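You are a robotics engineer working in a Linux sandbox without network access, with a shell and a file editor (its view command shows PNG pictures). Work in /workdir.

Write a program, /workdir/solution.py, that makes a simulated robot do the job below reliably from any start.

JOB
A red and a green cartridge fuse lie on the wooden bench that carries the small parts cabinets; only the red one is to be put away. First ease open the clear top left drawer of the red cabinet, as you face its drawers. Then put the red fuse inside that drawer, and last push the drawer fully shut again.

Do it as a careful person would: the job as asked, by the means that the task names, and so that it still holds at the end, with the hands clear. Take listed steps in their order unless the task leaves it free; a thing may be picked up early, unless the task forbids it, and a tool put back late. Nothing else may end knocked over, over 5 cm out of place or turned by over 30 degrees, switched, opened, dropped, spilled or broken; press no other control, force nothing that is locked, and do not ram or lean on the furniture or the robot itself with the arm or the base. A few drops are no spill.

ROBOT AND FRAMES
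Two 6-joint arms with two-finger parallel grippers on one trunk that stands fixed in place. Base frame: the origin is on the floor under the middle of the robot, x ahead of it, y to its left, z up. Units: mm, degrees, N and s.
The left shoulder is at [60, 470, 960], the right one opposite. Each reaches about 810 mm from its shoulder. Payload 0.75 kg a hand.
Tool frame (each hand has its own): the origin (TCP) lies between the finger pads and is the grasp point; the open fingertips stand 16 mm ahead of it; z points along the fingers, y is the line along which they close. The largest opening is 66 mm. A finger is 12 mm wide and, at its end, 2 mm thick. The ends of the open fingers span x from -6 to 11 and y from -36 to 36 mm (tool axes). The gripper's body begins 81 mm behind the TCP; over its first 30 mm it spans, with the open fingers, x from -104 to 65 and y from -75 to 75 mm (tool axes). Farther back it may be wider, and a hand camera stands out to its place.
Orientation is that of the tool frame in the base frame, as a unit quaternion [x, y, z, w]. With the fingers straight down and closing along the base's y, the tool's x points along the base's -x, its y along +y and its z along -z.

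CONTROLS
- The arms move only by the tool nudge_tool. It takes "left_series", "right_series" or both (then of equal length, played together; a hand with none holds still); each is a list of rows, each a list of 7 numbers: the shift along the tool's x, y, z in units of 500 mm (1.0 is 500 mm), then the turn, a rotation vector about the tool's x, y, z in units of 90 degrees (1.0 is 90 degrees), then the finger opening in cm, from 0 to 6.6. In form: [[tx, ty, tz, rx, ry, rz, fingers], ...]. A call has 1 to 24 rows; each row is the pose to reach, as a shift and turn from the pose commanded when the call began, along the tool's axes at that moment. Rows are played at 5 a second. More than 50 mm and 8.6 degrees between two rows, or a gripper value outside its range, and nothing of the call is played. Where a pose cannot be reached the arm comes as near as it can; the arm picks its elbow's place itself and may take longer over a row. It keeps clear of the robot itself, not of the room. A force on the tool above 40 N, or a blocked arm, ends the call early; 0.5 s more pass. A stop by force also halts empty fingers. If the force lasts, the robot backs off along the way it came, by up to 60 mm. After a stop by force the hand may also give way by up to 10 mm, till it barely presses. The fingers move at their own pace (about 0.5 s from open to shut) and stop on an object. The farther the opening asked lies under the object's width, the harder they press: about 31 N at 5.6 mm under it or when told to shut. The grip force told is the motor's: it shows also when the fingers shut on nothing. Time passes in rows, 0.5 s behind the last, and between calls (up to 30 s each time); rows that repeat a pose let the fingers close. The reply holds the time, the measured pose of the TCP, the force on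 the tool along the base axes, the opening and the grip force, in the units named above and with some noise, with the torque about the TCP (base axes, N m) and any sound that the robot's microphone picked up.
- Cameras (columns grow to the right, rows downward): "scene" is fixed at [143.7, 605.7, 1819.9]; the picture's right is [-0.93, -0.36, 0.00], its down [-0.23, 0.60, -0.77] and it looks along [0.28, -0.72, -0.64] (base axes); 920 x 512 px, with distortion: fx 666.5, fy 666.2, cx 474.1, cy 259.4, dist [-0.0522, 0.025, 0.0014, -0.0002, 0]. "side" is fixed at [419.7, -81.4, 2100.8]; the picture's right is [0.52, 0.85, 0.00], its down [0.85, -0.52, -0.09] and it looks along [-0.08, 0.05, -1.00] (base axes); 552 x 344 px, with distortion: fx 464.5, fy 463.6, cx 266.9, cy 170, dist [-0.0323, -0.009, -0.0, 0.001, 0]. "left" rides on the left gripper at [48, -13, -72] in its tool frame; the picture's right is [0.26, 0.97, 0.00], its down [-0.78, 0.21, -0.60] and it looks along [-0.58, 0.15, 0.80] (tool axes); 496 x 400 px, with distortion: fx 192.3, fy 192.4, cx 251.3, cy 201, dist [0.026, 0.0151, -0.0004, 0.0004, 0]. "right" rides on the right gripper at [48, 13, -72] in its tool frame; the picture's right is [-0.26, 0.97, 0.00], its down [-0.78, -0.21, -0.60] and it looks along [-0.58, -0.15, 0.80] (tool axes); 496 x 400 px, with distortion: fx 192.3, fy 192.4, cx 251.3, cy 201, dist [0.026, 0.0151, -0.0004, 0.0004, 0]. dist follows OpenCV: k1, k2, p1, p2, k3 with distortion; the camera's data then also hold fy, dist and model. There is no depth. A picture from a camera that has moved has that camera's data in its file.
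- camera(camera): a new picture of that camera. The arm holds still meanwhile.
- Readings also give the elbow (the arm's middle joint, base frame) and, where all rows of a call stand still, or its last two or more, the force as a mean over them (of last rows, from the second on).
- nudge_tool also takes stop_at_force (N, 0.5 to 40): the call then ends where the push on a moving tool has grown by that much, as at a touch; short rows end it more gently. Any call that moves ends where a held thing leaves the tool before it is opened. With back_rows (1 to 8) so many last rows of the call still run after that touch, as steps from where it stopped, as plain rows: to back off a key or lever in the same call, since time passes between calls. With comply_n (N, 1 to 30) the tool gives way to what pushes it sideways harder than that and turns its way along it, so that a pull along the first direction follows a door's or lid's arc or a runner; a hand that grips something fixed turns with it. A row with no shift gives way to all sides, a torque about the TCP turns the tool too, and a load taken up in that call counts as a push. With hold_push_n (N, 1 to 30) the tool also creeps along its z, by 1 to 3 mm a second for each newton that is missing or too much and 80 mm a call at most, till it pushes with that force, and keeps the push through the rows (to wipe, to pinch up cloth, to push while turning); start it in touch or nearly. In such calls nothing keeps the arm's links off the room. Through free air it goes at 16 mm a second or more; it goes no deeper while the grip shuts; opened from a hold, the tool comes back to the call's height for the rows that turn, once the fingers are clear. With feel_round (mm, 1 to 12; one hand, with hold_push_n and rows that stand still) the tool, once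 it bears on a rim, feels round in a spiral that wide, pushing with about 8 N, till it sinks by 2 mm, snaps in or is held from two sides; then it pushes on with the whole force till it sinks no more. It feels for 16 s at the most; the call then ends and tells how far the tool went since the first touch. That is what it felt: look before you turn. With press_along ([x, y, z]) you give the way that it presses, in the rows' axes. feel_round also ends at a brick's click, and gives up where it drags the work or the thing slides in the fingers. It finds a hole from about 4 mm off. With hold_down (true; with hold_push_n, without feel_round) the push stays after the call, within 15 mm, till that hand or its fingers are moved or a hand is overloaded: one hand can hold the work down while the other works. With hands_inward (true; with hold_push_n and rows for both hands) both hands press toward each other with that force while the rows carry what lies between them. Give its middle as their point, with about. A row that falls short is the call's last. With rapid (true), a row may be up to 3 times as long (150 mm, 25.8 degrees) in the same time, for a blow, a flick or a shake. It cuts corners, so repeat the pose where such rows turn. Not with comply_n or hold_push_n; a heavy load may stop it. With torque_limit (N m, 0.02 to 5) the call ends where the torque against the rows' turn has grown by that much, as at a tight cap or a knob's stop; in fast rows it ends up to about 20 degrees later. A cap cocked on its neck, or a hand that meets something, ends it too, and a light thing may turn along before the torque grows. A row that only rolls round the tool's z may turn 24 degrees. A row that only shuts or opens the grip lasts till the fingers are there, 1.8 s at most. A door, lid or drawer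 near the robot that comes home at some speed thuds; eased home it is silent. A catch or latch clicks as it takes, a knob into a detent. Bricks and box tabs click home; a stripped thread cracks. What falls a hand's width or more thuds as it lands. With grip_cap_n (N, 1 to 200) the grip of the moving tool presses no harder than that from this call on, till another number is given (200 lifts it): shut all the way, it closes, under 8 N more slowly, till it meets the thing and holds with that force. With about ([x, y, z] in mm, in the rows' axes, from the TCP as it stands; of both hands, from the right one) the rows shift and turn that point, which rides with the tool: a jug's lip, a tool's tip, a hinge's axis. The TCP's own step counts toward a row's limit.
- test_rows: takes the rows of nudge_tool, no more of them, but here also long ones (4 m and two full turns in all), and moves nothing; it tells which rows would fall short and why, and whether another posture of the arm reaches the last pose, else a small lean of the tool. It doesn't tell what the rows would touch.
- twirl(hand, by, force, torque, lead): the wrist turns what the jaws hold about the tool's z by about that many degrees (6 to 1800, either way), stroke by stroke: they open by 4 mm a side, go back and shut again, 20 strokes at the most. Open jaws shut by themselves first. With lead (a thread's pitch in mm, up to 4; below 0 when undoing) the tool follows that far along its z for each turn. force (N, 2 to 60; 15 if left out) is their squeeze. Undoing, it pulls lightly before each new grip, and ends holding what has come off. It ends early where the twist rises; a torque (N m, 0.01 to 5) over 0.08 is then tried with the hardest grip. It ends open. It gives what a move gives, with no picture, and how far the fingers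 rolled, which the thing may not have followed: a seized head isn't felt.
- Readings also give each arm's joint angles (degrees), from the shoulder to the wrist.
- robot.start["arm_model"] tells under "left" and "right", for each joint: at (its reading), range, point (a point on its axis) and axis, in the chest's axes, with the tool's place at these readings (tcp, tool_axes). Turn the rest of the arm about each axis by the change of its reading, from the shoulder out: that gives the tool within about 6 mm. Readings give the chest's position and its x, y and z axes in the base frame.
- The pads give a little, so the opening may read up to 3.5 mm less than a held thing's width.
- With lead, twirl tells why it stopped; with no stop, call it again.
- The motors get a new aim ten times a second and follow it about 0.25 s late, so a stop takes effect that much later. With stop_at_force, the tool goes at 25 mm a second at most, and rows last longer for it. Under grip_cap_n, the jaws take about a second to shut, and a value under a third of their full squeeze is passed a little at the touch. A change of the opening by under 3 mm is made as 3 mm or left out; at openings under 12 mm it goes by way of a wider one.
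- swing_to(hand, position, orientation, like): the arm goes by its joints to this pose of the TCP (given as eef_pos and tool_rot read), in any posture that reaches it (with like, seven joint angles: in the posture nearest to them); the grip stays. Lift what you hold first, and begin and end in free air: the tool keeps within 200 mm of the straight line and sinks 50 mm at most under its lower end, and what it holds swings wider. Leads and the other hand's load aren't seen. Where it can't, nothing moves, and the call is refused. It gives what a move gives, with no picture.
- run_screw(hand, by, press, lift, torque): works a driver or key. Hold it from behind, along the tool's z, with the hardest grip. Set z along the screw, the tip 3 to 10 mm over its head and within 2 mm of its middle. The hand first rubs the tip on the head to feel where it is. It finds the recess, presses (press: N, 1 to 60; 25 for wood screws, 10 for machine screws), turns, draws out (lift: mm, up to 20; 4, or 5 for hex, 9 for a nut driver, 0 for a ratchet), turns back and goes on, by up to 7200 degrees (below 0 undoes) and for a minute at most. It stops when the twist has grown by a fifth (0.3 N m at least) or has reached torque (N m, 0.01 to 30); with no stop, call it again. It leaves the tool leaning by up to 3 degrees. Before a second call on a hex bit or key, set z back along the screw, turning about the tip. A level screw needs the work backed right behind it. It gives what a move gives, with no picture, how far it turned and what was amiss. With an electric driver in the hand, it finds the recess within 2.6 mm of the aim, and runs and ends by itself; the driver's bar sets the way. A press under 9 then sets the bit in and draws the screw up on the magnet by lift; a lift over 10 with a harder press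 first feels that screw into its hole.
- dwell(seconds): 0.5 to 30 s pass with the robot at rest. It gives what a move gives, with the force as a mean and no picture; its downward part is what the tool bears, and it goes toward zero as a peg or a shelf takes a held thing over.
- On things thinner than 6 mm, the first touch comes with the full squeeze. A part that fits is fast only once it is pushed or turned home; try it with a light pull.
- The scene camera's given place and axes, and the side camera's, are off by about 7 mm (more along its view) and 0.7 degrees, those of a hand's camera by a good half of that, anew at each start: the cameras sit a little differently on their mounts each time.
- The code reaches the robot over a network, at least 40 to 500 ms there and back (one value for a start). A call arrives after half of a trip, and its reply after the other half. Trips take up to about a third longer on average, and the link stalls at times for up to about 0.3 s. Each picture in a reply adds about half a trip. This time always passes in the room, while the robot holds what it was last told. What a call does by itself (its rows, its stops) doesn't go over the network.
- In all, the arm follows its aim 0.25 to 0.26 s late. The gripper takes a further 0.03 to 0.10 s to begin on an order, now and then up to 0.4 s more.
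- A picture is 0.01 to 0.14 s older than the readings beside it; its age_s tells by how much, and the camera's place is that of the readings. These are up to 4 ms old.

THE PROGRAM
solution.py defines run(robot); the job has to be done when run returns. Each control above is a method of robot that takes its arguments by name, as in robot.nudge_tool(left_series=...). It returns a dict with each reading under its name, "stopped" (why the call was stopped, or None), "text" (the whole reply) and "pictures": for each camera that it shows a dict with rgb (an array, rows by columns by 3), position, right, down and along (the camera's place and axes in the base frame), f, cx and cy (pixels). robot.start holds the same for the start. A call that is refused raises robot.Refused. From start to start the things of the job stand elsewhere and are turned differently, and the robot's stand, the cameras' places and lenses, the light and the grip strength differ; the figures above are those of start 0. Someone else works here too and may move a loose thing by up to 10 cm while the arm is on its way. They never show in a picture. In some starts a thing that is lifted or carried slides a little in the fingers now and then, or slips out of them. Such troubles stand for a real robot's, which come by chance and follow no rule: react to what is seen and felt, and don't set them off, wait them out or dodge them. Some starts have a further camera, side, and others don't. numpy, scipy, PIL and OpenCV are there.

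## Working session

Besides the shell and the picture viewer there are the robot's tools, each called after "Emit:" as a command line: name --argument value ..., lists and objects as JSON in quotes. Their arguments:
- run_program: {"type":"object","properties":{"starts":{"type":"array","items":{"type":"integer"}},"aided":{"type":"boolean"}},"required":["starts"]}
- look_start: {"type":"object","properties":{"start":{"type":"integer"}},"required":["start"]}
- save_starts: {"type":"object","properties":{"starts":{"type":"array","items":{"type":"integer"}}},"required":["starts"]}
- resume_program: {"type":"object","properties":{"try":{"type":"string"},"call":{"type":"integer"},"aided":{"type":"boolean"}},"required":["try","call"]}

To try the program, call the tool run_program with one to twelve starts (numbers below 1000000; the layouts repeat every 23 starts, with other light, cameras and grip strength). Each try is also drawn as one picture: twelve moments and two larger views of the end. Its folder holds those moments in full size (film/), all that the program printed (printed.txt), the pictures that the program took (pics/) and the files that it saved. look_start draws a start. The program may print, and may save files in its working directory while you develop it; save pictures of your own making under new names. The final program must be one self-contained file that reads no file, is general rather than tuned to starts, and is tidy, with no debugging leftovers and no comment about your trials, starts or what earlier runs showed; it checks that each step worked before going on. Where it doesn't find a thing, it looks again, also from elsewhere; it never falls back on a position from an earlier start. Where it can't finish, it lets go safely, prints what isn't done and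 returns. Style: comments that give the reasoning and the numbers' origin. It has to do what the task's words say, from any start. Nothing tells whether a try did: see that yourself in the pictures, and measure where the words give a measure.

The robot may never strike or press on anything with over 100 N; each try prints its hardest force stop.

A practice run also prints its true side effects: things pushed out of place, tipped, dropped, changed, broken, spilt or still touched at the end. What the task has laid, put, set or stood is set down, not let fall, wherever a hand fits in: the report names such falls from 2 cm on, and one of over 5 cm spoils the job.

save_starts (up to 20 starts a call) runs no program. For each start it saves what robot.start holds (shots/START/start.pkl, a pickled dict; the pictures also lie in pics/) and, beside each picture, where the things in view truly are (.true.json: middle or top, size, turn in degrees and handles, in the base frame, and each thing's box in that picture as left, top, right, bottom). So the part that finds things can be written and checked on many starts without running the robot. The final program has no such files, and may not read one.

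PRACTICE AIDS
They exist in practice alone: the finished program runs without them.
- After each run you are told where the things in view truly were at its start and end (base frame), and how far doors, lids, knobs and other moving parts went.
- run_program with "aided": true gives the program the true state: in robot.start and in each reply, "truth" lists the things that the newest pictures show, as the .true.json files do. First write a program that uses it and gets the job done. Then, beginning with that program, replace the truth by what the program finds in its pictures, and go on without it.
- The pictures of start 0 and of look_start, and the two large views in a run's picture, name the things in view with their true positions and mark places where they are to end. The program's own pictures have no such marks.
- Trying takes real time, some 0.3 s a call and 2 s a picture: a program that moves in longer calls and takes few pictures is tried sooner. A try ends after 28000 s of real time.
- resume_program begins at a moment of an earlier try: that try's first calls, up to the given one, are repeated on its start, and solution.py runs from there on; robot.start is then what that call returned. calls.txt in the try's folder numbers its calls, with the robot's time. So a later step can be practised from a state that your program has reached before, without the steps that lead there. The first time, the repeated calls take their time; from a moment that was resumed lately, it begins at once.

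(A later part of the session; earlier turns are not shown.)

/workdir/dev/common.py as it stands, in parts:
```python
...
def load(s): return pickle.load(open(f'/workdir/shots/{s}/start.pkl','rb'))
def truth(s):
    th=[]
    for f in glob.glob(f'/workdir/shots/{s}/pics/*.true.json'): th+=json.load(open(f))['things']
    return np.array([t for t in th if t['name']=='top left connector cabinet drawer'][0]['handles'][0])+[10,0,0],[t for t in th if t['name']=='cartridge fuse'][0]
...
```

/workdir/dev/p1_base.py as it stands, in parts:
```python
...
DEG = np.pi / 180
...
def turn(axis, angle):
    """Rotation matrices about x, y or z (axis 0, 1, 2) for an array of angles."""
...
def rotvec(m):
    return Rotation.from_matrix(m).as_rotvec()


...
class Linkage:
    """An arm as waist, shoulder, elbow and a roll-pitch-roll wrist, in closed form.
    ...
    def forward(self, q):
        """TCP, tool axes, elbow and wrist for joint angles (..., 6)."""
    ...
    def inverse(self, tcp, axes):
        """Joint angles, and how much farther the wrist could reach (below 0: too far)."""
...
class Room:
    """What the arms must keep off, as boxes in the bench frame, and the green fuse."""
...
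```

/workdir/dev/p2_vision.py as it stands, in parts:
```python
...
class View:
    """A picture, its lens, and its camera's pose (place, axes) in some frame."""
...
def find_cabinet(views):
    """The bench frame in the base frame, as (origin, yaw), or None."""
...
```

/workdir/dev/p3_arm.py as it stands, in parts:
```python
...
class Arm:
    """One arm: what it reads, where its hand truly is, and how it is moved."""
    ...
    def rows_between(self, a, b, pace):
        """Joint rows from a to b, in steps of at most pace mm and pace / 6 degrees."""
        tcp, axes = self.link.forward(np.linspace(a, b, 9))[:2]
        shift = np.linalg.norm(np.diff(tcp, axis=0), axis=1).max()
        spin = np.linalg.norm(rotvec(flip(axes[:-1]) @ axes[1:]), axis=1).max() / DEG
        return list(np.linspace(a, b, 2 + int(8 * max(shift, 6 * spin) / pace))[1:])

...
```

```bash
cd /workdir/dev; cat > e3.py <<'E'
def run(robot):
    import pickle
    out=[]
    for name in ('right',):
        arm=Arm(robot,name,Room()); link=arm.link
        def rec(kind,cmd,r): out.append(dict(kind=kind,arm=name,cmd=np.array(cmd),pos=r[name+'_eef_pos'],rot=r[name+'_tool_rot'],q=r[name+'_joint angles'],t=r['t'],stopped=r['stopped']))
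        q0=arm.reading.copy(); q0[0]+=10*DEG
        t,a=link.forward(q0)[:2]
        r=robot.swing_to(hand=name,position=(t+link.shoulder).tolist(),orientation=Rotation.from_matrix(a).as_quat().tolist())
        print(r['text'][:300]); rec('swing',q0,r)
        arm.command=q0
        def go(q,kind,pace=30,hold=3):
            rows=arm.rows_between(arm.command,q,pace)+[q]*hold
            for part in np.array_split(np.array(rows),1+(len(rows)-1)//20):
                start,sa=link.forward(arm.command)[:2]; tcp,axes=link.forward(part)[:2]
                rr=np.c_[(tcp-start)@sa/500,rotvec(sa.T@axes)/(90*DEG),np.full(len(part),3.0)]
                r=robot.nudge_tool(**{name+'_series':rr.tolist()}); arm.command=part[-1]
            rec(kind,q,r)
        go(q0,'same')
        for post in ([72,-98,80,0,108,0],[72,-65,85,-70,60,-100],[72,-50,45,-60,70,-100],[72,-45,30,-20,75,0],[72,-42,17,-20,80,0],[72,-38,55,20,60,30],[72,-60,95,20,30,30],[10,-98,80,0,108,0]):
            c=np.array(post)*DEG
            go(c,'arrive')
            for d in ([1,-4,2,2,2,2],[-1,0,-2,-2,-2,-2],[1.5,-4,2,2,2,2],[0,0,0,0,0,0]):
                go(c+np.array(d)*DEG,'osc',10)
            if post[2]<50:
                for k in range(1,5): go(c+np.array([-.2,.25,-.3,-.3,-.3,-.3])*k*DEG,'small',10,1)
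        go(q0,'back')
    pickle.dump(out,open('id.pkl','wb'))
E
cat p1_base.py p0_debug.py p2_vision.py p3_arm.py e3.py > ../solution.py; python - <<'E'
exec(open('/workdir/dev/common.py').read())
l=Linkage(load(0),'right')
for post in ([72,-98,80,0,108,0],[72,-65,85,-70,60,-100],[72,-50,45,-60,70,-100],[72,-45,30,-20,75,0],[72,-42,17,-20,80,0],[72,-38,55,20,60,30],[72,-60,95,20,30,30]):
    print(l.forward(np.array(post)*DEG)[0]+l.shoulder)
E
```

```text
[ 135.1 -239.2 1155.8]
[ 364.5  -59.2 1044.8]
[ 391.3   23.4 1132.8]
[ 309.1   83.  1092.1]
[ 312.2   88.1 1138.5]
[181.8  95.9 875.9]
[178.    3.2 876.6]
```

```bash
cd /workdir/dev; sed -i 's/\[72,-38,55,20,60,30\],\[72,-60,95,20,30,30\]/[72,-45,55,20,60,30],[72,-69,95,20,30,30]/' e3.py; cat p1_base.py p0_debug.py p2_vision.py p3_arm.py e3.py > ../solution.py
```

```text
(no output)
```

Emit:
run_program --starts '[0,7,14]'

```text
start 0: the program ran to its end; ended at 124 s after 58 calls; force stops 0; side effects: none; picture: runs/009_start0/film.png
truly, at the start (base frame, mm): top left connector cabinet drawer middle [613.0, -55.0, 1108.0], slid to 0.0 (shut 0.0, open 125.0); cartridge fuse middle [420.0, -23.0, 870.0], turned -157.0 degrees; top left terminal cabinet drawer middle [613.0, 395.0, 1108.0], slid to 0.0 (shut 0.0, open 125.0); wire nut middle [601.0, -363.0, 1103.0], turned 2.0 degrees; wire nut middle [603.0, -328.0, 1103.0], turned 3.0 degrees; top right connector cabinet drawer middle [613.0, -346.0, 1108.0], slid to 0.0 (shut 0.0, open 125.0); wire nut middle [597.0, -363.0, 1030.0], turned -4.0 degrees; second left terminal cabinet drawer middle [613.0, 395.0, 1035.0], slid to 0.0 (shut 0.0, open 125.0); second right connector cabinet drawer middle [613.0, -346.0, 1035.0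], slid to 0.0 (shut 0.0, open 125.0); top second terminal cabinet drawer middle [613.0, 298.0, 1108.0], slid to 0.0 (shut 0.0, open 125.0); wire nut middle [610.0, -329.0, 1030.0], turned -5.0 degrees; third left terminal cabinet drawer middle [613.0, 395.0, 962.0], slid to 0.0 (shut 0.0, open 125.0); second second terminal cabinet drawer middle [613.0, 298.0, 1035.0], slid to 0.0 (shut 0.0, open 125.0); top third connector cabinet drawer middle [613.0, -249.0, 1108.0], slid to 0.0 (shut 0.0, open 125.0); third right connector cabinet drawer middle [613.0, -346.0, 962.0], slid to 0.0 (shut 0.0, open 125.0); second third connector cabinet drawer middle [613.0, -249.0, 1035.0], slid to 0.0 (shut 0.0, open 125.0)
truly, at the end (base frame, mm): top left connector cabinet drawer middle [613.0, -55.0, 1108.0], slid to 0.0 (shut 0.0, open 125.0); cartridge fuse middle [420.0, -23.0, 870.0], turned -157.0 degrees; wire nut middle [601.0, -363.0, 1103.0], turned 2.0 degrees; top left terminal cabinet drawer middle [613.0, 395.0, 1108.0], slid to 0.0 (shut 0.0, open 125.0); wire nut middle [603.0, -328.0, 1103.0], turned 3.0 degrees; top right connector cabinet drawer middle [613.0, -346.0, 1108.0], slid to 0.0 (shut 0.0, open 125.0); wire nut middle [597.0, -363.0, 1030.0], turned -4.0 degrees; second left terminal cabinet drawer middle [613.0, 395.0, 1035.0], slid to 0.0 (shut 0.0, open 125.0); second right connector cabinet drawer middle [613.0, -346.0, 1035.0], slid to 0.0 (shut 0.0, open 125.0); wire nut middle [610.0, -329.0, 1030.0], turned -5.0 degrees; top second terminal cabinet drawer middle [613.0, 298.0, 1108.0], slid to 0.0 (shut 0.0, open 125.0); top third connector cabinet drawer middle [613.0, -249.0, 1108.0], slid to 0.0 (shut 0.0, open 125.0); third left terminal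 cabinet drawer middle [613.0, 395.0, 962.0], slid to 0.0 (shut 0.0, open 125.0); second second terminal cabinet drawer middle [613.0, 298.0, 1035.0], slid to 0.0 (shut 0.0, open 125.0); third right connector cabinet drawer middle [613.0, -346.0, 962.0], slid to 0.0 (shut 0.0, open 125.0); second third connector cabinet drawer middle [613.0, -249.0, 1035.0], slid to 0.0 (shut 0.0, open 125.0)
truly, parts that move: top left connector cabinet drawer slides from 0 (shut) to 125 (open) mm: 0 at the start, 0 to 0 on the way, 0 at the end; top left terminal cabinet drawer slides from 0 (shut) to 125 (open) mm: 0 at the start, 0 to 0 on the way, 0 at the end; top right connector cabinet drawer slides from 0 (shut) to 125 (open) mm: 0 at the start, 0 to 0 on the way, 0 at the end; second left terminal cabinet drawer slides from 0 (shut) to 125 (open) mm: 0 at the start, 0 to 0 on the way, 0 at the end; second right connector cabinet drawer slides from 0 (shut) to 125 (open) mm: 0 at the start, 0 to 0 on the way, 0 at the end; top second terminal cabinet drawer slides from 0 (shut) to 125 (open) mm: 0 at the start, 0 to 0 on the way, 0 at the end; third left terminal cabinet drawer slides from 0 (shut) to 125 (open) mm: 0 at the start, 0 to 0 on the way, 0 at the end; second second terminal cabinet drawer slides from 0 (shut) to 125 (open) mm: 0 at the start, 0 to 0 on the way, 0 at the end
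t: 1.0
left_eef_pos: [300.7, 470.0, 1158.3]
left_tool_rot: [-0.001, 1.0, 0.0, -0.003]
left_contact_force: [0.4, -1.3, 1.0]
left_ft_torque: [0.12, -0.01, 0.04]
left_gripper_width: 66.0
left_finger_force: 0.1
left_joint angles: [0.0, -19.2, 0.0, 90.7, 0.0, 108.8, 0.1]
left_elbow: [17.0, 470.1, 1263.1]

start 7: the program ran to its end; ended at 119 s after 58 calls; force stops 0; side effects: none; picture: runs/009_start7/film.png
truly, at the start (base frame, mm): top left connector cabinet drawer middle [613.0, -5.0, 1108.0], slid to 0.0 (shut 0.0, open 125.0); cartridge fuse middle [394.0, 128.0, 870.0], turned 64.0 degrees; top left terminal cabinet drawer middle [613.0, 445.0, 1108.0], slid to 0.0 (shut 0.0, open 125.0); second left terminal cabinet drawer middle [613.0, 445.0, 1035.0], slid to 0.0 (shut 0.0, open 125.0); wire nut middle [595.0, 366.0, 1030.0], turned 5.0 degrees; top second terminal cabinet drawer middle [613.0, 348.0, 1108.0], slid to 0.0 (shut 0.0, open 125.0); second second terminal cabinet drawer middle [613.0, 348.0, 1035.0], slid to 0.0 (shut 0.0, open 125.0); top right connector cabinet drawer middle [613.0, -296.0, 1108.0], slid to 0.0 (shut 0.0, open 125.0); third left terminal cabinet drawer middle [613.0, 445.0, 962.0], slid to 0.0 (shut 0.0, open 125.0); second right connector cabinet drawer middle [613.0, -296.0, 1035.0], slid to 0.0 (shut 0.0, open 125.0); top third terminal cabinet drawer middle [613.0, 251.0, 1108.0], slid to 0.0 (shut 0.0, open 125.0); third second terminal cabinet drawer middle [613.0, 348.0, 962.0], slid to 0.0 (shut 0.0, open 125.0); second third terminal cabinet drawer middle [613.0, 251.0, 1035.0], slid to 0.0 (shut 0.0, open 125.0); cartridge fuse middle [499.0, 270.0, 870.0], turned -180.0 degrees; third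 right connector cabinet drawer middle [613.0, -296.0, 962.0], slid to 0.0 (shut 0.0, open 125.0); bottom left terminal cabinet drawer middle [613.0, 445.0, 889.0], slid to 0.0 (shut 0.0, open 125.0)
truly, at the end (base frame, mm): top left connector cabinet drawer middle [613.0, -5.0, 1108.0], slid to 0.0 (shut 0.0, open 125.0); cartridge fuse middle [394.0, 128.0, 870.0], turned 64.0 degrees; top left terminal cabinet drawer middle [613.0, 445.0, 1108.0], slid to 0.0 (shut 0.0, open 125.0); second left terminal cabinet drawer middle [613.0, 445.0, 1035.0], slid to 0.0 (shut 0.0, open 125.0); wire nut middle [595.0, 366.0, 1030.0], turned 5.0 degrees; top second terminal cabinet drawer middle [613.0, 348.0, 1108.0], slid to 0.0 (shut 0.0, open 125.0); top right connector cabinet drawer middle [613.0, -296.0, 1108.0], slid to 0.0 (shut 0.0, open 125.0); second second terminal cabinet drawer middle [613.0, 348.0, 1035.0], slid to 0.0 (shut 0.0, open 125.0); second right connector cabinet drawer middle [613.0, -296.0, 1035.0], slid to 0.0 (shut 0.0, open 125.0); third left terminal cabinet drawer middle [613.0, 445.0, 962.0], slid to 0.0 (shut 0.0, open 125.0); top third terminal cabinet drawer middle [613.0, 251.0, 1108.0], slid to 0.0 (shut 0.0, open 125.0); third second terminal cabinet drawer middle [613.0, 348.0, 962.0], slid to 0.0 (shut 0.0, open 125.0); top third connector cabinet drawer middle [613.0, -199.0, 1108.0], slid to 0.0 (shut 0.0, open 125.0); third right connector cabinet drawer middle [613.0, -296.0, 962.0], slid to 0.0 (shut 0.0, open 125.0); second third terminal cabinet drawer middle [613.0, 251.0, 1035.0], slid to 0.0 (shut 0.0, open 125.0); cartridge fuse middle [499.0, 270.0, 870.0], turned -180.0 degrees
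truly, parts that move: top left connector cabinet drawer slides from 0 (shut) to 125 (open) mm: 0 at the start, 0 to 0 on the way, 0 at the end; top left terminal cabinet drawer slides from 0 (shut) to 125 (open) mm: 0 at the start, 0 to 0 on the way, 0 at the end; second left terminal cabinet drawer slides from 0 (shut) to 125 (open) mm: 0 at the start, 0 to 0 on the way, 0 at the end; top second terminal cabinet drawer slides from 0 (shut) to 125 (open) mm: 0 at the start, 0 to 0 on the way, 0 at the end; second second terminal cabinet drawer slides from 0 (shut) to 125 (open) mm: 0 at the start, 0 to 0 on the way, 0 at the end; top right connector cabinet drawer slides from 0 (shut) to 125 (open) mm: 0 at the start, 0 to 0 on the way, 0 at the end; third left terminal cabinet drawer slides from 0 (shut) to 125 (open) mm: 0 at the start, 0 to 0 on the way, 0 at the end; second right connector cabinet drawer slides from 0 (shut) to 125 (open) mm: 0 at the start, 0 to 0 on the way, 0 at the end
t: 1.1
left_eef_pos: [300.0, 470.2, 1157.9]
left_tool_rot: [0.002, 1.0, 0.001, -0.004]
left_contact_force: [-1.3, 0.5, -1.4]
left_ft_torque: [-0.02, -0.27, -0.02]
left_gripper_width: 66.0
left_finger_force: 0.0
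left_joint angles: [0.0, -19.3, 0.0, 90.9, -0.1, 108.9, -0.2]
left_elbow: [17.2, 469.8, 1

start 14: the program ran to its end; ended at 121 s after 58 calls; force stops 0; side effects: none; picture: runs/009_start14/film.png
truly, at the start (base frame, mm): top left connector cabinet drawer middle [613.0, 45.0, 1108.0], slid to 0.0 (shut 0.0, open 125.0); cartridge fuse middle [481.0, -12.0, 870.0], turned -73.0 degrees; top left terminal cabinet drawer middle [613.0, 495.0, 1108.0], slid to 0.0 (shut 0.0, open 125.0); top second terminal cabinet drawer middle [613.0, 399.0, 1108.0], slid to 0.0 (shut 0.0, open 125.0); wire nut middle [595.0, 416.0, 1030.0], turned 5.0 degrees; second left terminal cabinet drawer middle [613.0, 495.0, 1035.0], slid to 0.0 (shut 0.0, open 125.0); second second terminal cabinet drawer middle [613.0, 399.0, 1035.0], slid to 0.0 (shut 0.0, open 125.0); wire nut middle [612.0, 381.0, 1030.0], turned -2.0 degrees; wire nut middle [614.0, 318.0, 1103.0], turned -1.0 degrees; top third terminal cabinet drawer middle [613.0, 301.0, 1108.0], slid to 0.0 (shut 0.0, open 125.0); third left terminal cabinet drawer middle [613.0, 495.0, 962.0], slid to 0.0 (shut 0.0, open 125.0); wire nut middle [613.0, 318.0, 1030.0], turned 1.0 degrees; wire nut middle [601.0, 381.0, 957.0], turned 1.0 degrees; third second terminal cabinet drawer middle [613.0, 399.0, 962.0], slid to 0.0 (shut 0.0, open 125.0); second third terminal cabinet drawer middle [613.0, 301.0, 1035.0], slid to 0.0 (shut 0.0, open 125.0); top right connector cabinet drawer middle [613.0, -245.0, 1108.0], slid to 0.0 (shut 0.0, open 125.0)
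truly, at the end (base frame, mm): top left connector cabinet drawer middle [613.0, 45.0, 1108.0], slid to 0.0 (shut 0.0, open 125.0); cartridge fuse middle [481.0, -12.0, 870.0], turned -73.0 degrees; top left terminal cabinet drawer middle [613.0, 495.0, 1108.0], slid to 0.0 (shut 0.0, open 125.0); top second terminal cabinet drawer middle [613.0, 399.0, 1108.0], slid to 0.0 (shut 0.0, open 125.0); wire nut middle [595.0, 416.0, 1030.0], turned 5.0 degrees; second left terminal cabinet drawer middle [613.0, 495.0, 1035.0], slid to 0.0 (shut 0.0, open 125.0); second second terminal cabinet drawer middle [613.0, 399.0, 1035.0], slid to 0.0 (shut 0.0, open 125.0); wire nut middle [612.0, 381.0, 1030.0], turned -2.0 degrees; wire nut middle [614.0, 318.0, 1103.0], turned -1.0 degrees; top third terminal cabinet drawer middle [613.0, 301.0, 1108.0], slid to 0.0 (shut 0.0, open 125.0); top right connector cabinet drawer middle [613.0, -245.0, 1108.0], slid to 0.0 (shut 0.0, open 125.0); third left terminal cabinet drawer middle [613.0, 495.0, 962.0], slid to 0.0 (shut 0.0, open 125.0); wire nut middle [613.0, 318.0, 1030.0], turned 1.0 degrees; wire nut middle [601.0, 381.0, 957.0], turned 1.0 degrees; third second terminal cabinet drawer middle [613.0, 399.0, 962.0], slid to 0.0 (shut 0.0, open 125.0); second third terminal cabinet drawer middle [613.0, 301.0, 1035.0], slid to 0.0 (shut 0.0, open 125.0)
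truly, parts that move: top left connector cabinet drawer slides from 0 (shut) to 125 (open) mm: 0 at the start, 0 to 0 on the way, 0 at the end; top left terminal cabinet drawer slides from 0 (shut) to 125 (open) mm: 0 at the start, 0 to 0 on the way, 0 at the end; top second terminal cabinet drawer slides from 0 (shut) to 125 (open) mm: 0 at the start, 0 to 0 on the way, 0 at the end; second left terminal cabinet drawer slides from 0 (shut) to 125 (open) mm: 0 at the start, 0 to 0 on the way, 0 at the end; second second terminal cabinet drawer slides from 0 (shut) to 125 (open) mm: 0 at the start, 0 to 0 on the way, 0 at the end; top third terminal cabinet drawer slides from 0 (shut) to 125 (open) mm: 0 at the start, 0 to 0 on the way, 0 at the end; third left terminal cabinet drawer slides from 0 (shut) to 125 (open) mm: 0 at the start, 0 to 0 on the way, 0 at the end; third second terminal cabinet drawer slides from 0 (shut) to 125 (open) mm: 0 at the start, 0 to 0 on the way, 0 at the end
t: 1.0
left_eef_pos: [300.4, 469.7, 1157.9]
left_tool_rot: [-0.001, 1.0, 0.001, -0.004]
left_contact_force: [-0.6, -0.9, -2.5]
left_ft_torque: [0.11, -0.3, 0.04]
left_gripper_width: 65.9
left_finger_force: 0.1
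left_joint angles: [0.1, -19.3, 0.0, 90.8, -0.1, 108.9, 0.2]
left_elbow: [17.0, 469.9, 126
```

```bash
cd /workdir/dev; cat > t10.py <<'E'
exec(open('common.py').read())
np.set_printoptions(precision=2,floatmode='fixed',sign=' ')
R={}
for s in (0,7,14):
    st=load(s); link=Linkage(st,'right'); out=pickle.load(open(f'/workdir/runs/009_start{s}/id.pkl','rb'))
    q0=link.inverse(np.array(st['arm_model']['right']['tcp'])-np.array(st['arm_model']['right']['point'][1]),np.array(st['arm_model']['right']['tool_axes']).T)[0]/DEG
    at=np.array(st['arm_model']['right']['at'])[[0,1,3,4,5,6]]
    R[s]=[]
    for e in out:
        q=link.inverse(np.array(e['pos'])-link.shoulder,Rotation.from_quat(e['rot']).as_matrix())[0]/DEG
        qj=np.array(e['q'])[[0,1,3,4,5,6]]-at+q0
        R[s].append((e['kind'],e['cmd']/DEG,q-e['cmd']/DEG,qj-q))
for i in range(len(R[0])):
    print(R[0][i][0][:4].ljust(4),R[0][i][1][1:3].round().astype(int),*[R[s][i][2][[0,1,2,3,4]] for s in (0,7,14)],R[0][i][3][[1,2]])
E
python t10.py
```

```text
swin [-98  80] [-0.39 -0.07  0.04  0.03  0.02] [-0.27  0.05  0.02  0.03 -0.06] [-0.32  0.05  0.06 -0.09 -0.10] [-0.01  0.02]
same [-98  80] [-0.05 -0.10  0.10  0.03 -0.02] [-0.17  0.07  0.10  0.04 -0.05] [ 0.07  0.01  0.16 -0.09 -0.15] [ 0.01 -0.04]
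arri [-98  80] [-0.18 -0.01  0.63  0.13  0.14] [ 0.43  0.30 -0.00 -0.00  0.28] [-0.27  0.85 -0.08  0.17  0.24] [ 0.03  0.06]
osc  [-102   82] [-0.16  1.23  0.02 -0.07 -0.19] [ 0.06  1.42 -0.03  0.00 -0.24] [ 0.11  1.14 -0.14 -0.07  0.06] [-0.01  0.07]
osc  [-98  78] [ 0.17 -0.05  0.57  0.04  0.59] [-0.33  0.03  0.77  0.24  0.33] [-0.19 -0.05  0.75  0.29  0.11] [-0.03  0.11]
osc  [-102   82] [-0.14  1.13  0.10 -0.12 -0.42] [-0.30  1.58 -0.53 -0.14 -0.09] [ 0.08  1.10  0.03 -0.29 -0.35] [-0.01  0.09]
osc  [-98  80] [-0.17 -0.19  0.94  0.46  0.06] [ 0.04  0.05  0.64 -0.02  0.46] [ 0.22 -0.37  0.94 -0.01  0.01] [ 0.01  0.05]
arri [-65  85] [ 0.08  0.03 -0.03  0.81  0.23] [ 0.04 -0.07  0.14  0.69 -0.12] [-0.08  0.32 -0.05  0.64  0.52] [-0.02  0.02]
osc  [-69  87] [-0.13  2.02  0.24  0.15 -0.35] [ 0.03  2.20 -0.19  0.18 -0.16] [-0.17  2.26 -0.05  0.07 -0.11] [-0.00  0.05]
osc  [-65  83] [ 0.04 -0.01  0.90  0.53 -0.04] [ 0.20  0.04  1.10  0.20  0.14] [ 0.09  0.18  0.64  0.56  0.15] [ 0.03 -0.01]
osc  [-69  87] [-0.10  2.46 -0.42  0.24 -0.02] [-0.15  2.34 -0.29  0.50 -0.08] [-0.02  2.11  0.16  0.24 -0.20] [-0.04  0.11]
osc  [-65  85] [ 0.12  0.25  0.35  0.98  0.25] [ 0.19 -0.04  0.98  0.41  0.30] [ 0.15  0.13  0.98  0.28 -0.03] [-0.04  0.04]
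arri [-50  45] [ 0.19 -0.02  1.37 -0.02 -0.10] [ 0.08  0.16  1.19 -0.01 -0.14] [-0.02  0.27  0.80  0.33 -0.36] [ 0.04  0.12]
osc  [-54  47] [-0.11  2.57  0.24  0.14 -0.19] [-0.16  2.66  0.07  0.03 -0.31] [-0.23  2.45  0.40  0.11 -0.42] [ 0.04  0.05]
osc  [-50  43] [ 0.08  0.13  1.07  0.62  0.13] [-0.04  0.31  0.71  0.55  0.08] [ 0.10  0.31  0.63  0.80  0.25] [-0.11  0.22]
osc  [-54  47] [-0.04  2.55  0.40  0.01  0.01] [-0.20  2.59  0.12  0.23 -0.12] [-0.22  2.54  0.20  0.12 -0.31] [-0.03  0.09]
osc  [-50  45] [ 0.24 -0.07  1.40  0.37  0.11] [ 0.03 -0.08  1.30  0.59  0.22] [ 0.09  0.52  0.39  0.67  0.39] [-0.02 -0.01]
smal [-50  45] [ 0.21 -0.01  1.32  0.37  0.03] [ 0.15  0.09  1.24  0.03 -0.22] [ 0.09  0.32  0.66  0.65  0.15] [-0.02  0.17]
smal [-50  44] [ 0.09  0.26  0.69  0.64  0.16] [ 0.10  0.11  1.25  0.42 -0.11] [ 0.17  0.46  0.70  0.39  0.32] [-0.04 -0.00]
smal [-49  44] [ 0.28  0.53  0.47  0.37  0.57] [ 0.05  0.43  0.50  0.51  0.16] [ 0.03  0.20  0.89  0.76 -0.07] [-0.06  0.12]
smal [-49  44] [ 0.22  0.64  0.18  0.46  0.44] [ 0.07  0.18  0.94  0.64  0.28] [ 0.11  0.51  0.23  0.57  0.11] [-0.12  0.31]
arri [-45  30] [-0.20  0.55  0.33  0.16  0.22] [-0.14  0.48  0.69 -0.09 -0.05] [-0.05  0.49  0.49  0.12 -0.00] [ 0.06 -0.04]
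osc  [-49  32] [-0.05  2.90 -0.15  0.06  0.07] [-0.03  3.32 -0.26 -0.25  0.30] [-0.03  2.65  0.33 -0.17 -0.43] [ 0.02 -0.07]
osc  [-45  28] [ 0.11  0.66  0.14  0.24  0.32] [ 0.24  0.16  0.98  0.07  0.40] [ 0.10 -0.45  2.23  0.22 -0.66] [-0.04  0.04]
osc  [-49  32] [-0.17  2.86 -0.12 -0.04  0.13] [ 0.11  2.30  0.91 -0.16 -0.54] [-0.19  2.70  0.27  0.07 -0.15] [ 0.05 -0.09]
osc  [-45  30] [ 0.21  0.27  1.06  0.11  0.27] [ 0.28  0.57  0.34  0.08  0.70] [ 0.03  0.45  0.48  0.28  0.25] [ 0.04 -0.08]
smal [-45  30] [ 0.14  0.41  0.80  0.33  0.07] [ 0.04  0.47  0.73  0.26 -0.19] [ 0.14  0.91 -0.27  0.22  0.71] [-0.05  0.09]
smal [-44  29] [ 0.16  0.08  1.30  0.32  0.02] [ 0.07  0.18  1.11  0.43  0.01] [ 0.09  0.77 -0.18  0.24  0.26] [ 0.14 -0.11]
smal [-44  29] [ 0.18  0.51  0.50  0.52  0.35] [ 0.06  0.48  0.55  0.46  0.24] [ 0.03  0.47  0.27  0.26  0.08] [-0.14  0.18]
smal [-44  29] [ 0.13  0.71  0.18  0.55  0.43] [ 0.14  0.75 -0.14  0.29  0.46] [ 0.08  0.58  0.24  0.16  0.15] [ 0.11 -0.10]
arri [-42  17] [-0.06  1.29 -0.89  0.25  0.91] [-0.09  0.31  1.04 -0.29 -0.23] [ 0.07  0.54  0.48  0.02  0.00] [-0.18  0.48]
osc  [-46  19] [-0.11  3.20 -0.50 -0.04  0.34] [-0.14  2.76  0.54 -0.10 -0.48] [-0.19  3.09 -0.42  0.10  0.16] [ 0.02 -0.12]
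osc  [-42  15] [ 0.18  0.06  1.49  0.39 -0.57] [ 0.21  0.25  0.89 -0.07 -0.02] [ 0.30  1.78 -2.14  0.16  1.74] [ 0.16 -0.40]
osc  [-46  19] [-0.03  3.18 -0.61 -0.35  0.55] [-0.22  2.32  0.96 -0.01 -0.41] [-0.21  2.78  0.10 -0.14 -0.35] [-0.17  0.40]
osc  [-42  17] [-0.00  0.90 -0.30  0.20  0.58] [ 0.07 -0.67  1.92  0.38 -0.77] [-0.07  0.44  0.38  0.73  0.60] [ 0.01 -0.01]
smal [-42  17] [ 0.15  0.71 -0.11  0.24  0.55] [ 0.14  0.04  1.44  0.29 -0.38] [ 0.02  0.22  0.81  0.65  0.29] [ 0.05 -0.01]
smal [-42  16] [ 0.07  0.69  0.11  0.30  0.12] [ 0.03 -0.05  1.53  0.58 -0.43] [ 0.02  0.06  1.35  0.15 -0.37] [ 0.13 -0.22]
smal [-41  16] [ 0.00  0.98 -0.50  0.63  0.81] [ 0.13  0.19  1.24  0.32 -0.37] [ 0.03  0.45  0.58  0.42  0.12] [-0.01 -0.01]
smal [-41  16] [ 0.18  1.41 -1.33  0.32  1.21] [ 0.09 -0.09  1.63  0.50 -0.30] [ 0.11  0.58  1.31  0.28 -0.51] [ 0.21 -0.28]
arri [-45  55] [-0.19  3.06 -0.08 -0.10  0.08] [-0.09  2.59  0.62 -0.17 -0.22] [-0.15  2.91  0.03 -0.12  0.11] [ 0.05 -0.04]
osc  [-49  57] [-0.23  3.07 -0.40 -0.14  0.25] [ 0.05  2.96  0.08 -0.43 -0.26] [-0.07  2.97 -0.19 -0.27 -0.02] [-0.05  0.09]
osc  [-45  53] [ 0.17  0.56  0.30 -0.17  0.66] [ 0.25 -0.11  1.51  0.07 -0.24] [ 0.28  0.54  0.42 -0.18  0.56] [-0.04 -0.01]
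osc  [-49  57] [-0.21  2.96 -0.28 -0.38 -0.01] [ 0.04  2.79  0.12 -0.59 -0.30] [-0.01  2.73 -0.14 -0.32  0.12] [-0.04  0.06]
osc  [-45  55] [ 0.07  0.35  0.87  0.34  0.45] [ 0.19  0.29  0.83 -0.00  0.28] [-0.04  0.55  0.30 -0.09  0.22] [-0.04  0.02]
arri [-69  95] [-0.03  2.14  0.01 -0.30  0.46] [ 0.10  2.43  0.07  0.02  0.03] [-0.02  2.49 -0.33 -0.13  0.51] [-0.03  0.07]
osc  [-73  97] [-0.23  2.08  0.04  0.15  0.07] [ 0.08  2.40 -0.13 -0.53 -0.27] [-0.12  2.12 -0.14 -0.26  0.03] [ 0.04  0.05]
osc  [-69  93] [ 0.21  0.11  0.52 -0.51  0.85] [ 0.23  0.13  0.78 -0.26  0.58] [ 0.09  0.28  0.57 -0.07  0.49] [ 0.00  0.07]
osc  [-73  97] [-0.21  2.26 -0.24  0.13  0.03] [ 0.16  2.16  0.01 -0.44 -0.22] [-0.30  1.90  0.31  0.33 -0.12] [ 0.05 -0.07]
osc  [-69  95] [ 0.05  0.16  0.80  0.28  0.33] [ 0.18  0.00  1.15 -0.09  0.09] [ 0.07  0.11  0.83  0.09  0.43] [-0.05 -0.02]
arri [-98  80] [ 0.26  1.65  0.24  0.08  0.17] [-0.05  1.36  0.95  0.18 -0.37] [ 0.49  1.18  0.67  0.06 -0.01] [-0.04  0.05]
osc  [-102   82] [ 0.25  1.27 -0.16 -0.29 -0.15] [ 0.01  1.24 -0.19 -0.05 -0.10] [ 0.23  1.03  0.25 -0.13  0.01] [ 0.05  0.04]
osc  [-98  78] [ 0.23 -0.08  0.76  0.22  0.33] [-0.04 -0.20  1.06 -0.24  0.05] [ 0.15 -0.00  0.69  0.35  0.20] [-0.01  0.03]
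osc  [-102   82] [ 0.21  1.03 -0.11 -0.42 -0.06] [-0.13  1.10  0.18 -0.20 -0.55] [-0.04  1.25 -0.29 -0.15  0.10] [ 0.09 -0.00]
osc  [-98  80] [ 0.24  0.01  0.73  0.11  0.40] [ 0.29 -0.15  0.99 -0.04 -0.02] [ 0.37  0.10  0.47  0.22  0.45] [ 0.01 -0.04]
back [-98  80] [ 0.32  0.18  0.64 -0.02 -0.13] [ 0.09  0.10  0.72  0.08 -0.36] [ 0.49  0.09  0.73 -0.04 -0.36] [-0.07  0.02]
```

```bash
cd /workdir/dev; cat > t10.py <<'E'
exec(open('common.py').read())
np.set_printoptions(precision=2,floatmode='fixed',sign=' ',suppress=True)
def loads(link,q,kw=0.08):
    tcp,axes,elbow,wrist=link.forward(q)
    out=turn(2,q[0])[:,0]
    fore=turn(2,q[0])@turn(1,q[1]+q[2])
    roll=fore[:,0]; pitch=(fore@turn(0,q[3]))[:,1]
    g=np.array([0,0,-1.]); h=axes[:,2]
    return np.array([elbow@out/1000,(wrist-elbow)@out/1000,h@out,np.cross(h,g)@roll,np.cross(h,g)@pitch])
D=[]
for s in (0,7,14):
    st=load(s); link=Linkage(st,'right'); out=pickle.load(open(f'/workdir/runs/009_start{s}/id.pkl','rb'))
    prev=None; way=np.zeros(6)
    for e in out:
        q=link.inverse(np.array(e['pos'])-link.shoulder,Rotation.from_quat(e['rot']).as_matrix())[0]
        if prev is not None:
            d=(e['cmd']-prev)/DEG
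            way=np.where(np.abs(d)>1e-6,np.sign(d),way)
            ok=np.abs(d)>np.array([.5,2.9,1.2,1,1,1])
            if e['kind'] in('osc','small'): D.append(dict(s=s,cmd=e['cmd'],q=q,way=way.copy(),m=loads(link,e['cmd']),kind=e['kind'],link=link))
        prev=e['cmd']
def model(p,d):
    e,w,h,r,pt=d['m']; way=d['way']
    l1=e+p[0]*w+p[1]*h; l2=w+p[2]*h
    return np.array([-way[0]*(p[3]+p[4]*l1), p[5]+p[6]*l1-way[1]*(p[7]+p[8]*l1), p[9]*l2-way[2]*(p[10]+p[11]*l2), p[12]*r-way[3]*p[13], p[14]*pt-way[4]*p[15], -way[5]*p[16]])*DEG
def res(p,DD):
    o=[]
    for d in DD:
        t,a=d['link'].forward(d['cmd']+model(p,d))[:2]; t2,a2=d['link'].forward(d['q'])[:2]
        o.append(np.r_[(t2-t)@turn(2,d['q'][0]),rotvec(a2@a.T)@turn(2,d['q'][0])/DEG*4])
    return np.array(o)
p0=np.r_[.7,.08,.08,np.zeros(14)]
reg=np.r_[3,20,20,np.zeros(14)+.3]
f=least_squares(lambda p:np.r_[res(p,D).ravel(),reg*(p-p0)],p0); print(f.x); r=res(f.x,D); print(r.std(0),np.abs(r).max(0))
for s in (0,7,14):
    DD=[d for d in D if d['s']==s]
    g=least_squares(lambda p:np.r_[res(p,DD).ravel(),np.r_[100,100,100,np.zeros(14)+1]*(p-f.x)],f.x); print(s,g.x[3:],res(g.x,DD).std(0))
for d,x in list(zip(D,r))[:44]: print(d['kind'][:3],(d['cmd'][1:3]/DEG).round(),d['way'][:3],x)
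E
python t10.py
```

```text
[ 0.41  0.04  0.08  0.05  0.23  0.34  3.61  0.53  2.25  1.29  0.70 -0.89  0.37  0.15  0.03  0.12  0.13]
[ 0.85  0.74  0.95  0.55  0.78  0.60] [ 2.36  2.15  4.85  1.60  3.18  1.48]
0 [ 0.07  0.21  0.29  3.77  0.54  2.24  1.32  0.65 -0.72  0.37  0.17  0.05  0.13  0.13] [ 0.77  0.58  0.59  0.52  0.62  0.62]
7 [-0.04  0.46  0.40  3.43  0.57  2.39  1.33  0.77 -0.79  0.34  0.15  0.05  0.10  0.11] [ 0.82  0.76  1.07  0.57  0.86  0.62]
14 [ 0.11  0.01  0.31  3.66  0.47  2.15  1.23  0.71 -1.24  0.40  0.15 -0.01  0.13  0.14] [ 0.79  0.76  1.01  0.54  0.75  0.53]
osc [-102.00   82.00] [ 1.00 -1.00  1.00] [ 0.25 -0.07 -0.75  0.37  0.37  0.38]
osc [-98.00  78.00] [-1.00  1.00 -1.00] [-1.07  0.03  1.02 -0.41  1.00 -0.84]
osc [-102.00   82.00] [ 1.00 -1.00  1.00] [ 0.58 -0.16 -0.75  0.19 -0.65 -0.35]
osc [-98.00  80.00] [-1.00  1.00 -1.00] [-0.37  0.04 -0.17  1.21 -0.16  1.41]
osc [-69.00  87.00] [ 1.00 -1.00  1.00] [-0.64  0.18  0.37  0.38 -0.35  0.68]
osc [-65.00  83.00] [-1.00  1.00 -1.00] [-0.32 -0.23  0.80  0.04  0.34  0.68]
osc [-69.00  87.00] [ 1.00 -1.00  1.00] [ 1.24  0.02  0.77  0.12 -0.42 -0.29]
osc [-65.00  85.00] [-1.00  1.00 -1.00] [ 0.87  0.48  0.83  1.25 -0.02 -0.42]
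osc [-54.00  47.00] [ 1.00 -1.00  1.00] [-0.44  0.20  0.08 -0.30  0.77  0.69]
osc [-50.00  43.00] [-1.00  1.00 -1.00] [-0.75 -0.23 -0.60  0.63  0.44 -0.10]
osc [-54.00  47.00] [ 1.00 -1.00  1.00] [-1.19  0.43 -0.52 -0.37  0.82 -0.29]
osc [-50.00  45.00] [-1.00  1.00 -1.00] [-1.27  1.06 -0.12  0.17 -0.24 -0.13]
sma [-50.00  45.00] [-1.00  1.00 -1.00] [-0.85  0.78 -0.06 -0.18  0.27  0.44]
sma [-50.00  44.00] [-1.00  1.00 -1.00] [-0.01 -0.09  0.50  0.49 -0.05  0.09]
sma [-49.00  44.00] [-1.00  1.00 -1.00] [ 0.13  0.91 -0.33 -0.18  0.37 -1.01]
sma [-49.00  44.00] [-1.00  1.00 -1.00] [ 1.04  0.59  0.34 -0.39  0.47 -0.20]
osc [-49.00  32.00] [ 1.00 -1.00  1.00] [-0.08  1.09  0.11  0.37  0.34  0.41]
osc [-45.00  28.00] [-1.00  1.00 -1.00] [ 1.20 -0.46  0.55 -0.46 -0.38  0.14]
osc [-49.00  32.00] [ 1.00 -1.00  1.00] [-0.54 -0.50  0.31  0.04  0.49 -0.36]
osc [-45.00  30.00] [-1.00  1.00 -1.00] [-0.78  0.29 -1.37  0.03  0.91 -1.12]
sma [-45.00  30.00] [-1.00  1.00 -1.00] [ 0.54  0.30 -0.96 -0.09  0.27  0.66]
sma [-44.00  29.00] [-1.00  1.00 -1.00] [-0.80  0.51 -0.76  0.13  0.60  0.34]
sma [-44.00  29.00] [-1.00  1.00 -1.00] [ 0.44  1.24 -0.66  1.12  0.26 -0.05]
sma [-44.00  29.00] [-1.00  1.00 -1.00] [ 1.06  0.73 -0.77  0.93  0.30  0.24]
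osc [-46.00  19.00] [ 1.00 -1.00  1.00] [-0.06  0.11 -0.96  0.45  0.92 -0.71]
osc [-42.00  15.00] [-1.00  1.00 -1.00] [ 1.11  1.08 -0.48  0.19 -1.12  1.04]
osc [-46.00  19.00] [ 1.00 -1.00  1.00] [-0.68 -0.02 -0.16 -0.66  1.26 -0.95]
osc [-42.00  17.00] [-1.00  1.00 -1.00] [ 0.95 -1.73  0.28 -0.61 -0.03 -0.30]
sma [-42.00  17.00] [-1.00  1.00 -1.00] [ 0.56  0.05  1.07 -0.44 -0.21  0.32]
sma [-42.00  16.00] [-1.00  1.00 -1.00] [ 1.52 -0.56  0.65 -0.61 -0.94  0.82]
sma [-41.00  16.00] [-1.00  1.00 -1.00] [ 0.76 -0.38 -0.07  0.55  0.63  0.85]
sma [-41.00  16.00] [-1.00  1.00 -1.00] [ 1.29  0.44  0.40  0.13  0.22 -0.16]
osc [-49.00  57.00] [ 1.00 -1.00  1.00] [ 0.59 -0.48  0.10  0.28  0.24  0.97]
osc [-45.00  53.00] [-1.00  1.00 -1.00] [ 0.26  0.03 -0.14 -0.24  1.34 -0.35]
osc [-49.00  57.00] [ 1.00 -1.00  1.00] [ 0.86 -1.04  0.40 -0.18 -0.06 -0.70]
osc [-45.00  55.00] [-1.00  1.00 -1.00] [-1.12  0.42 -0.90  0.98  1.38  0.68]
osc [-73.00  97.00] [ 1.00 -1.00  1.00] [-0.53 -0.25  0.55  0.98  0.24 -0.24]
osc [-69.00  93.00] [-1.00  1.00 -1.00] [-0.61  0.58  0.74  0.37  1.89 -0.66]
osc [-73.00  97.00] [ 1.00 -1.00  1.00] [ 1.04 -0.19  0.95  0.40 -0.52  0.53]
osc [-69.00  95.00] [-1.00  1.00 -1.00] [-0.34  0.04 -0.26  0.27  0.56  0.43]
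osc [-102.00   82.00] [ 1.00 -1.00  1.00] [ 0.53  0.81 -0.05 -0.49  0.03 -0.58]
osc [-98.00  78.00] [-1.00  1.00 -1.00] [-0.57  0.90  0.22  0.29  0.60 -0.68]
osc [-102.00   82.00] [ 1.00 -1.00  1.00] [-0.67  0.24  0.65 -0.99 -0.39 -1.21]
osc [-98.00  80.00] [-1.00  1.00 -1.00] [-0.48  0.56  0.03 -0.18  1.17  0.45]
```

```bash
cd /workdir/dev; cat >> t10.py <<'E'
print('simplified')
def model(p,d):
    e,w,h,r,pt=d['m']; way=d['way']
    l1=e+p[0]*w
    return np.array([-way[0]*p[1], p[2]+p[3]*l1-way[1]*(p[4]+p[5]*l1), p[6]-way[2]*p[7], p[8]*r-way[3]*p[9], -way[4]*p[10], -way[5]*p[11]])*DEG
p0=np.r_[.4,np.zeros(11)]
f=least_squares(lambda p:np.r_[res(p,D).ravel(),np.r_[300,np.zeros(11)+.1]*(p-p0)],p0); print(f.x); r=res(f.x,D); print(r.std(0),np.abs(r).max(0))
E
python t10.py | tail -4; python - <<'E'
import json,glob
for f in glob.glob('/workdir/shots/0/pics/*side*.true.json'):
    for t in json.load(open(f))['things'][:2]: print(t)
E
```

```text
osc [-98.00  80.00] [-1.00  1.00 -1.00] [-0.48  0.56  0.03 -0.18  1.17  0.45]
simplified
[ 0.40  0.12  0.32  3.94  0.53  2.45  0.41  0.43  0.37  0.15  0.12  0.14]
[ 0.86  0.75  0.95  0.55  0.79  0.60] [ 2.34  2.10  4.85  1.58  3.12  1.42]
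{'name': 'top left connector cabinet drawer', 'centre': [613.0, -55.0, 1108.0], 'handles': [[530.0, -55.0, 1123.0]], 'moves': 'slides', 'axis': [-1.0, 0.0, 0.0], 'now': 0.0, 'shut_open': [0.0, 125.0], 'box': [291, 240, 327, 265]}
{'name': 'cartridge fuse', 'centre': [420.0, -23.0, 870.0], 'size': [76.0, 20.0, 20.0], 'yaw': -157.0, 'tilt': 0, 'foot_top_z': [860.0, 880.0], 'box': [274, 189, 300, 210]}
```

```bash
cd /workdir/dev; cat > t1.py <<'E'
exec(open('common.py').read())
for cams in (('side','scene'),('scene',),('scene','left','right')):
    E=[]
    for s in range(0,40):
        st=load(s); o,_=truth(s)
        f=find_cabinet([View(st['pictures'][c]) for c in cams])
        E.append([*(f[0]-o)[:2],f[1]/DEG] if f else [np.nan]*3)
    E=np.array(E); print(cams,'fail',np.flatnonzero(np.isnan(E[:,0])),'rms',np.sqrt(np.nanmean(E**2,0)),'max',np.nanmax(abs(E),0),np.nanargmax(abs(E),0))
E
time python t1.py
```

```text
('side', 'scene') fail [] rms [10.3  8.3  0.8] max [30.9 18.7  2.5] [37  5 26]
('scene',) fail [39] rms [11.3 25.9  0.8] max [31.  87.5  1.7] [37 11 29]
('scene', 'left', 'right') fail [] rms [10.8 13.5  1.3] max [32.2 29.3  4.9] [37 13 17]
real	0m35.056s
user	0m34.066s
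sys	0m0.828s
```

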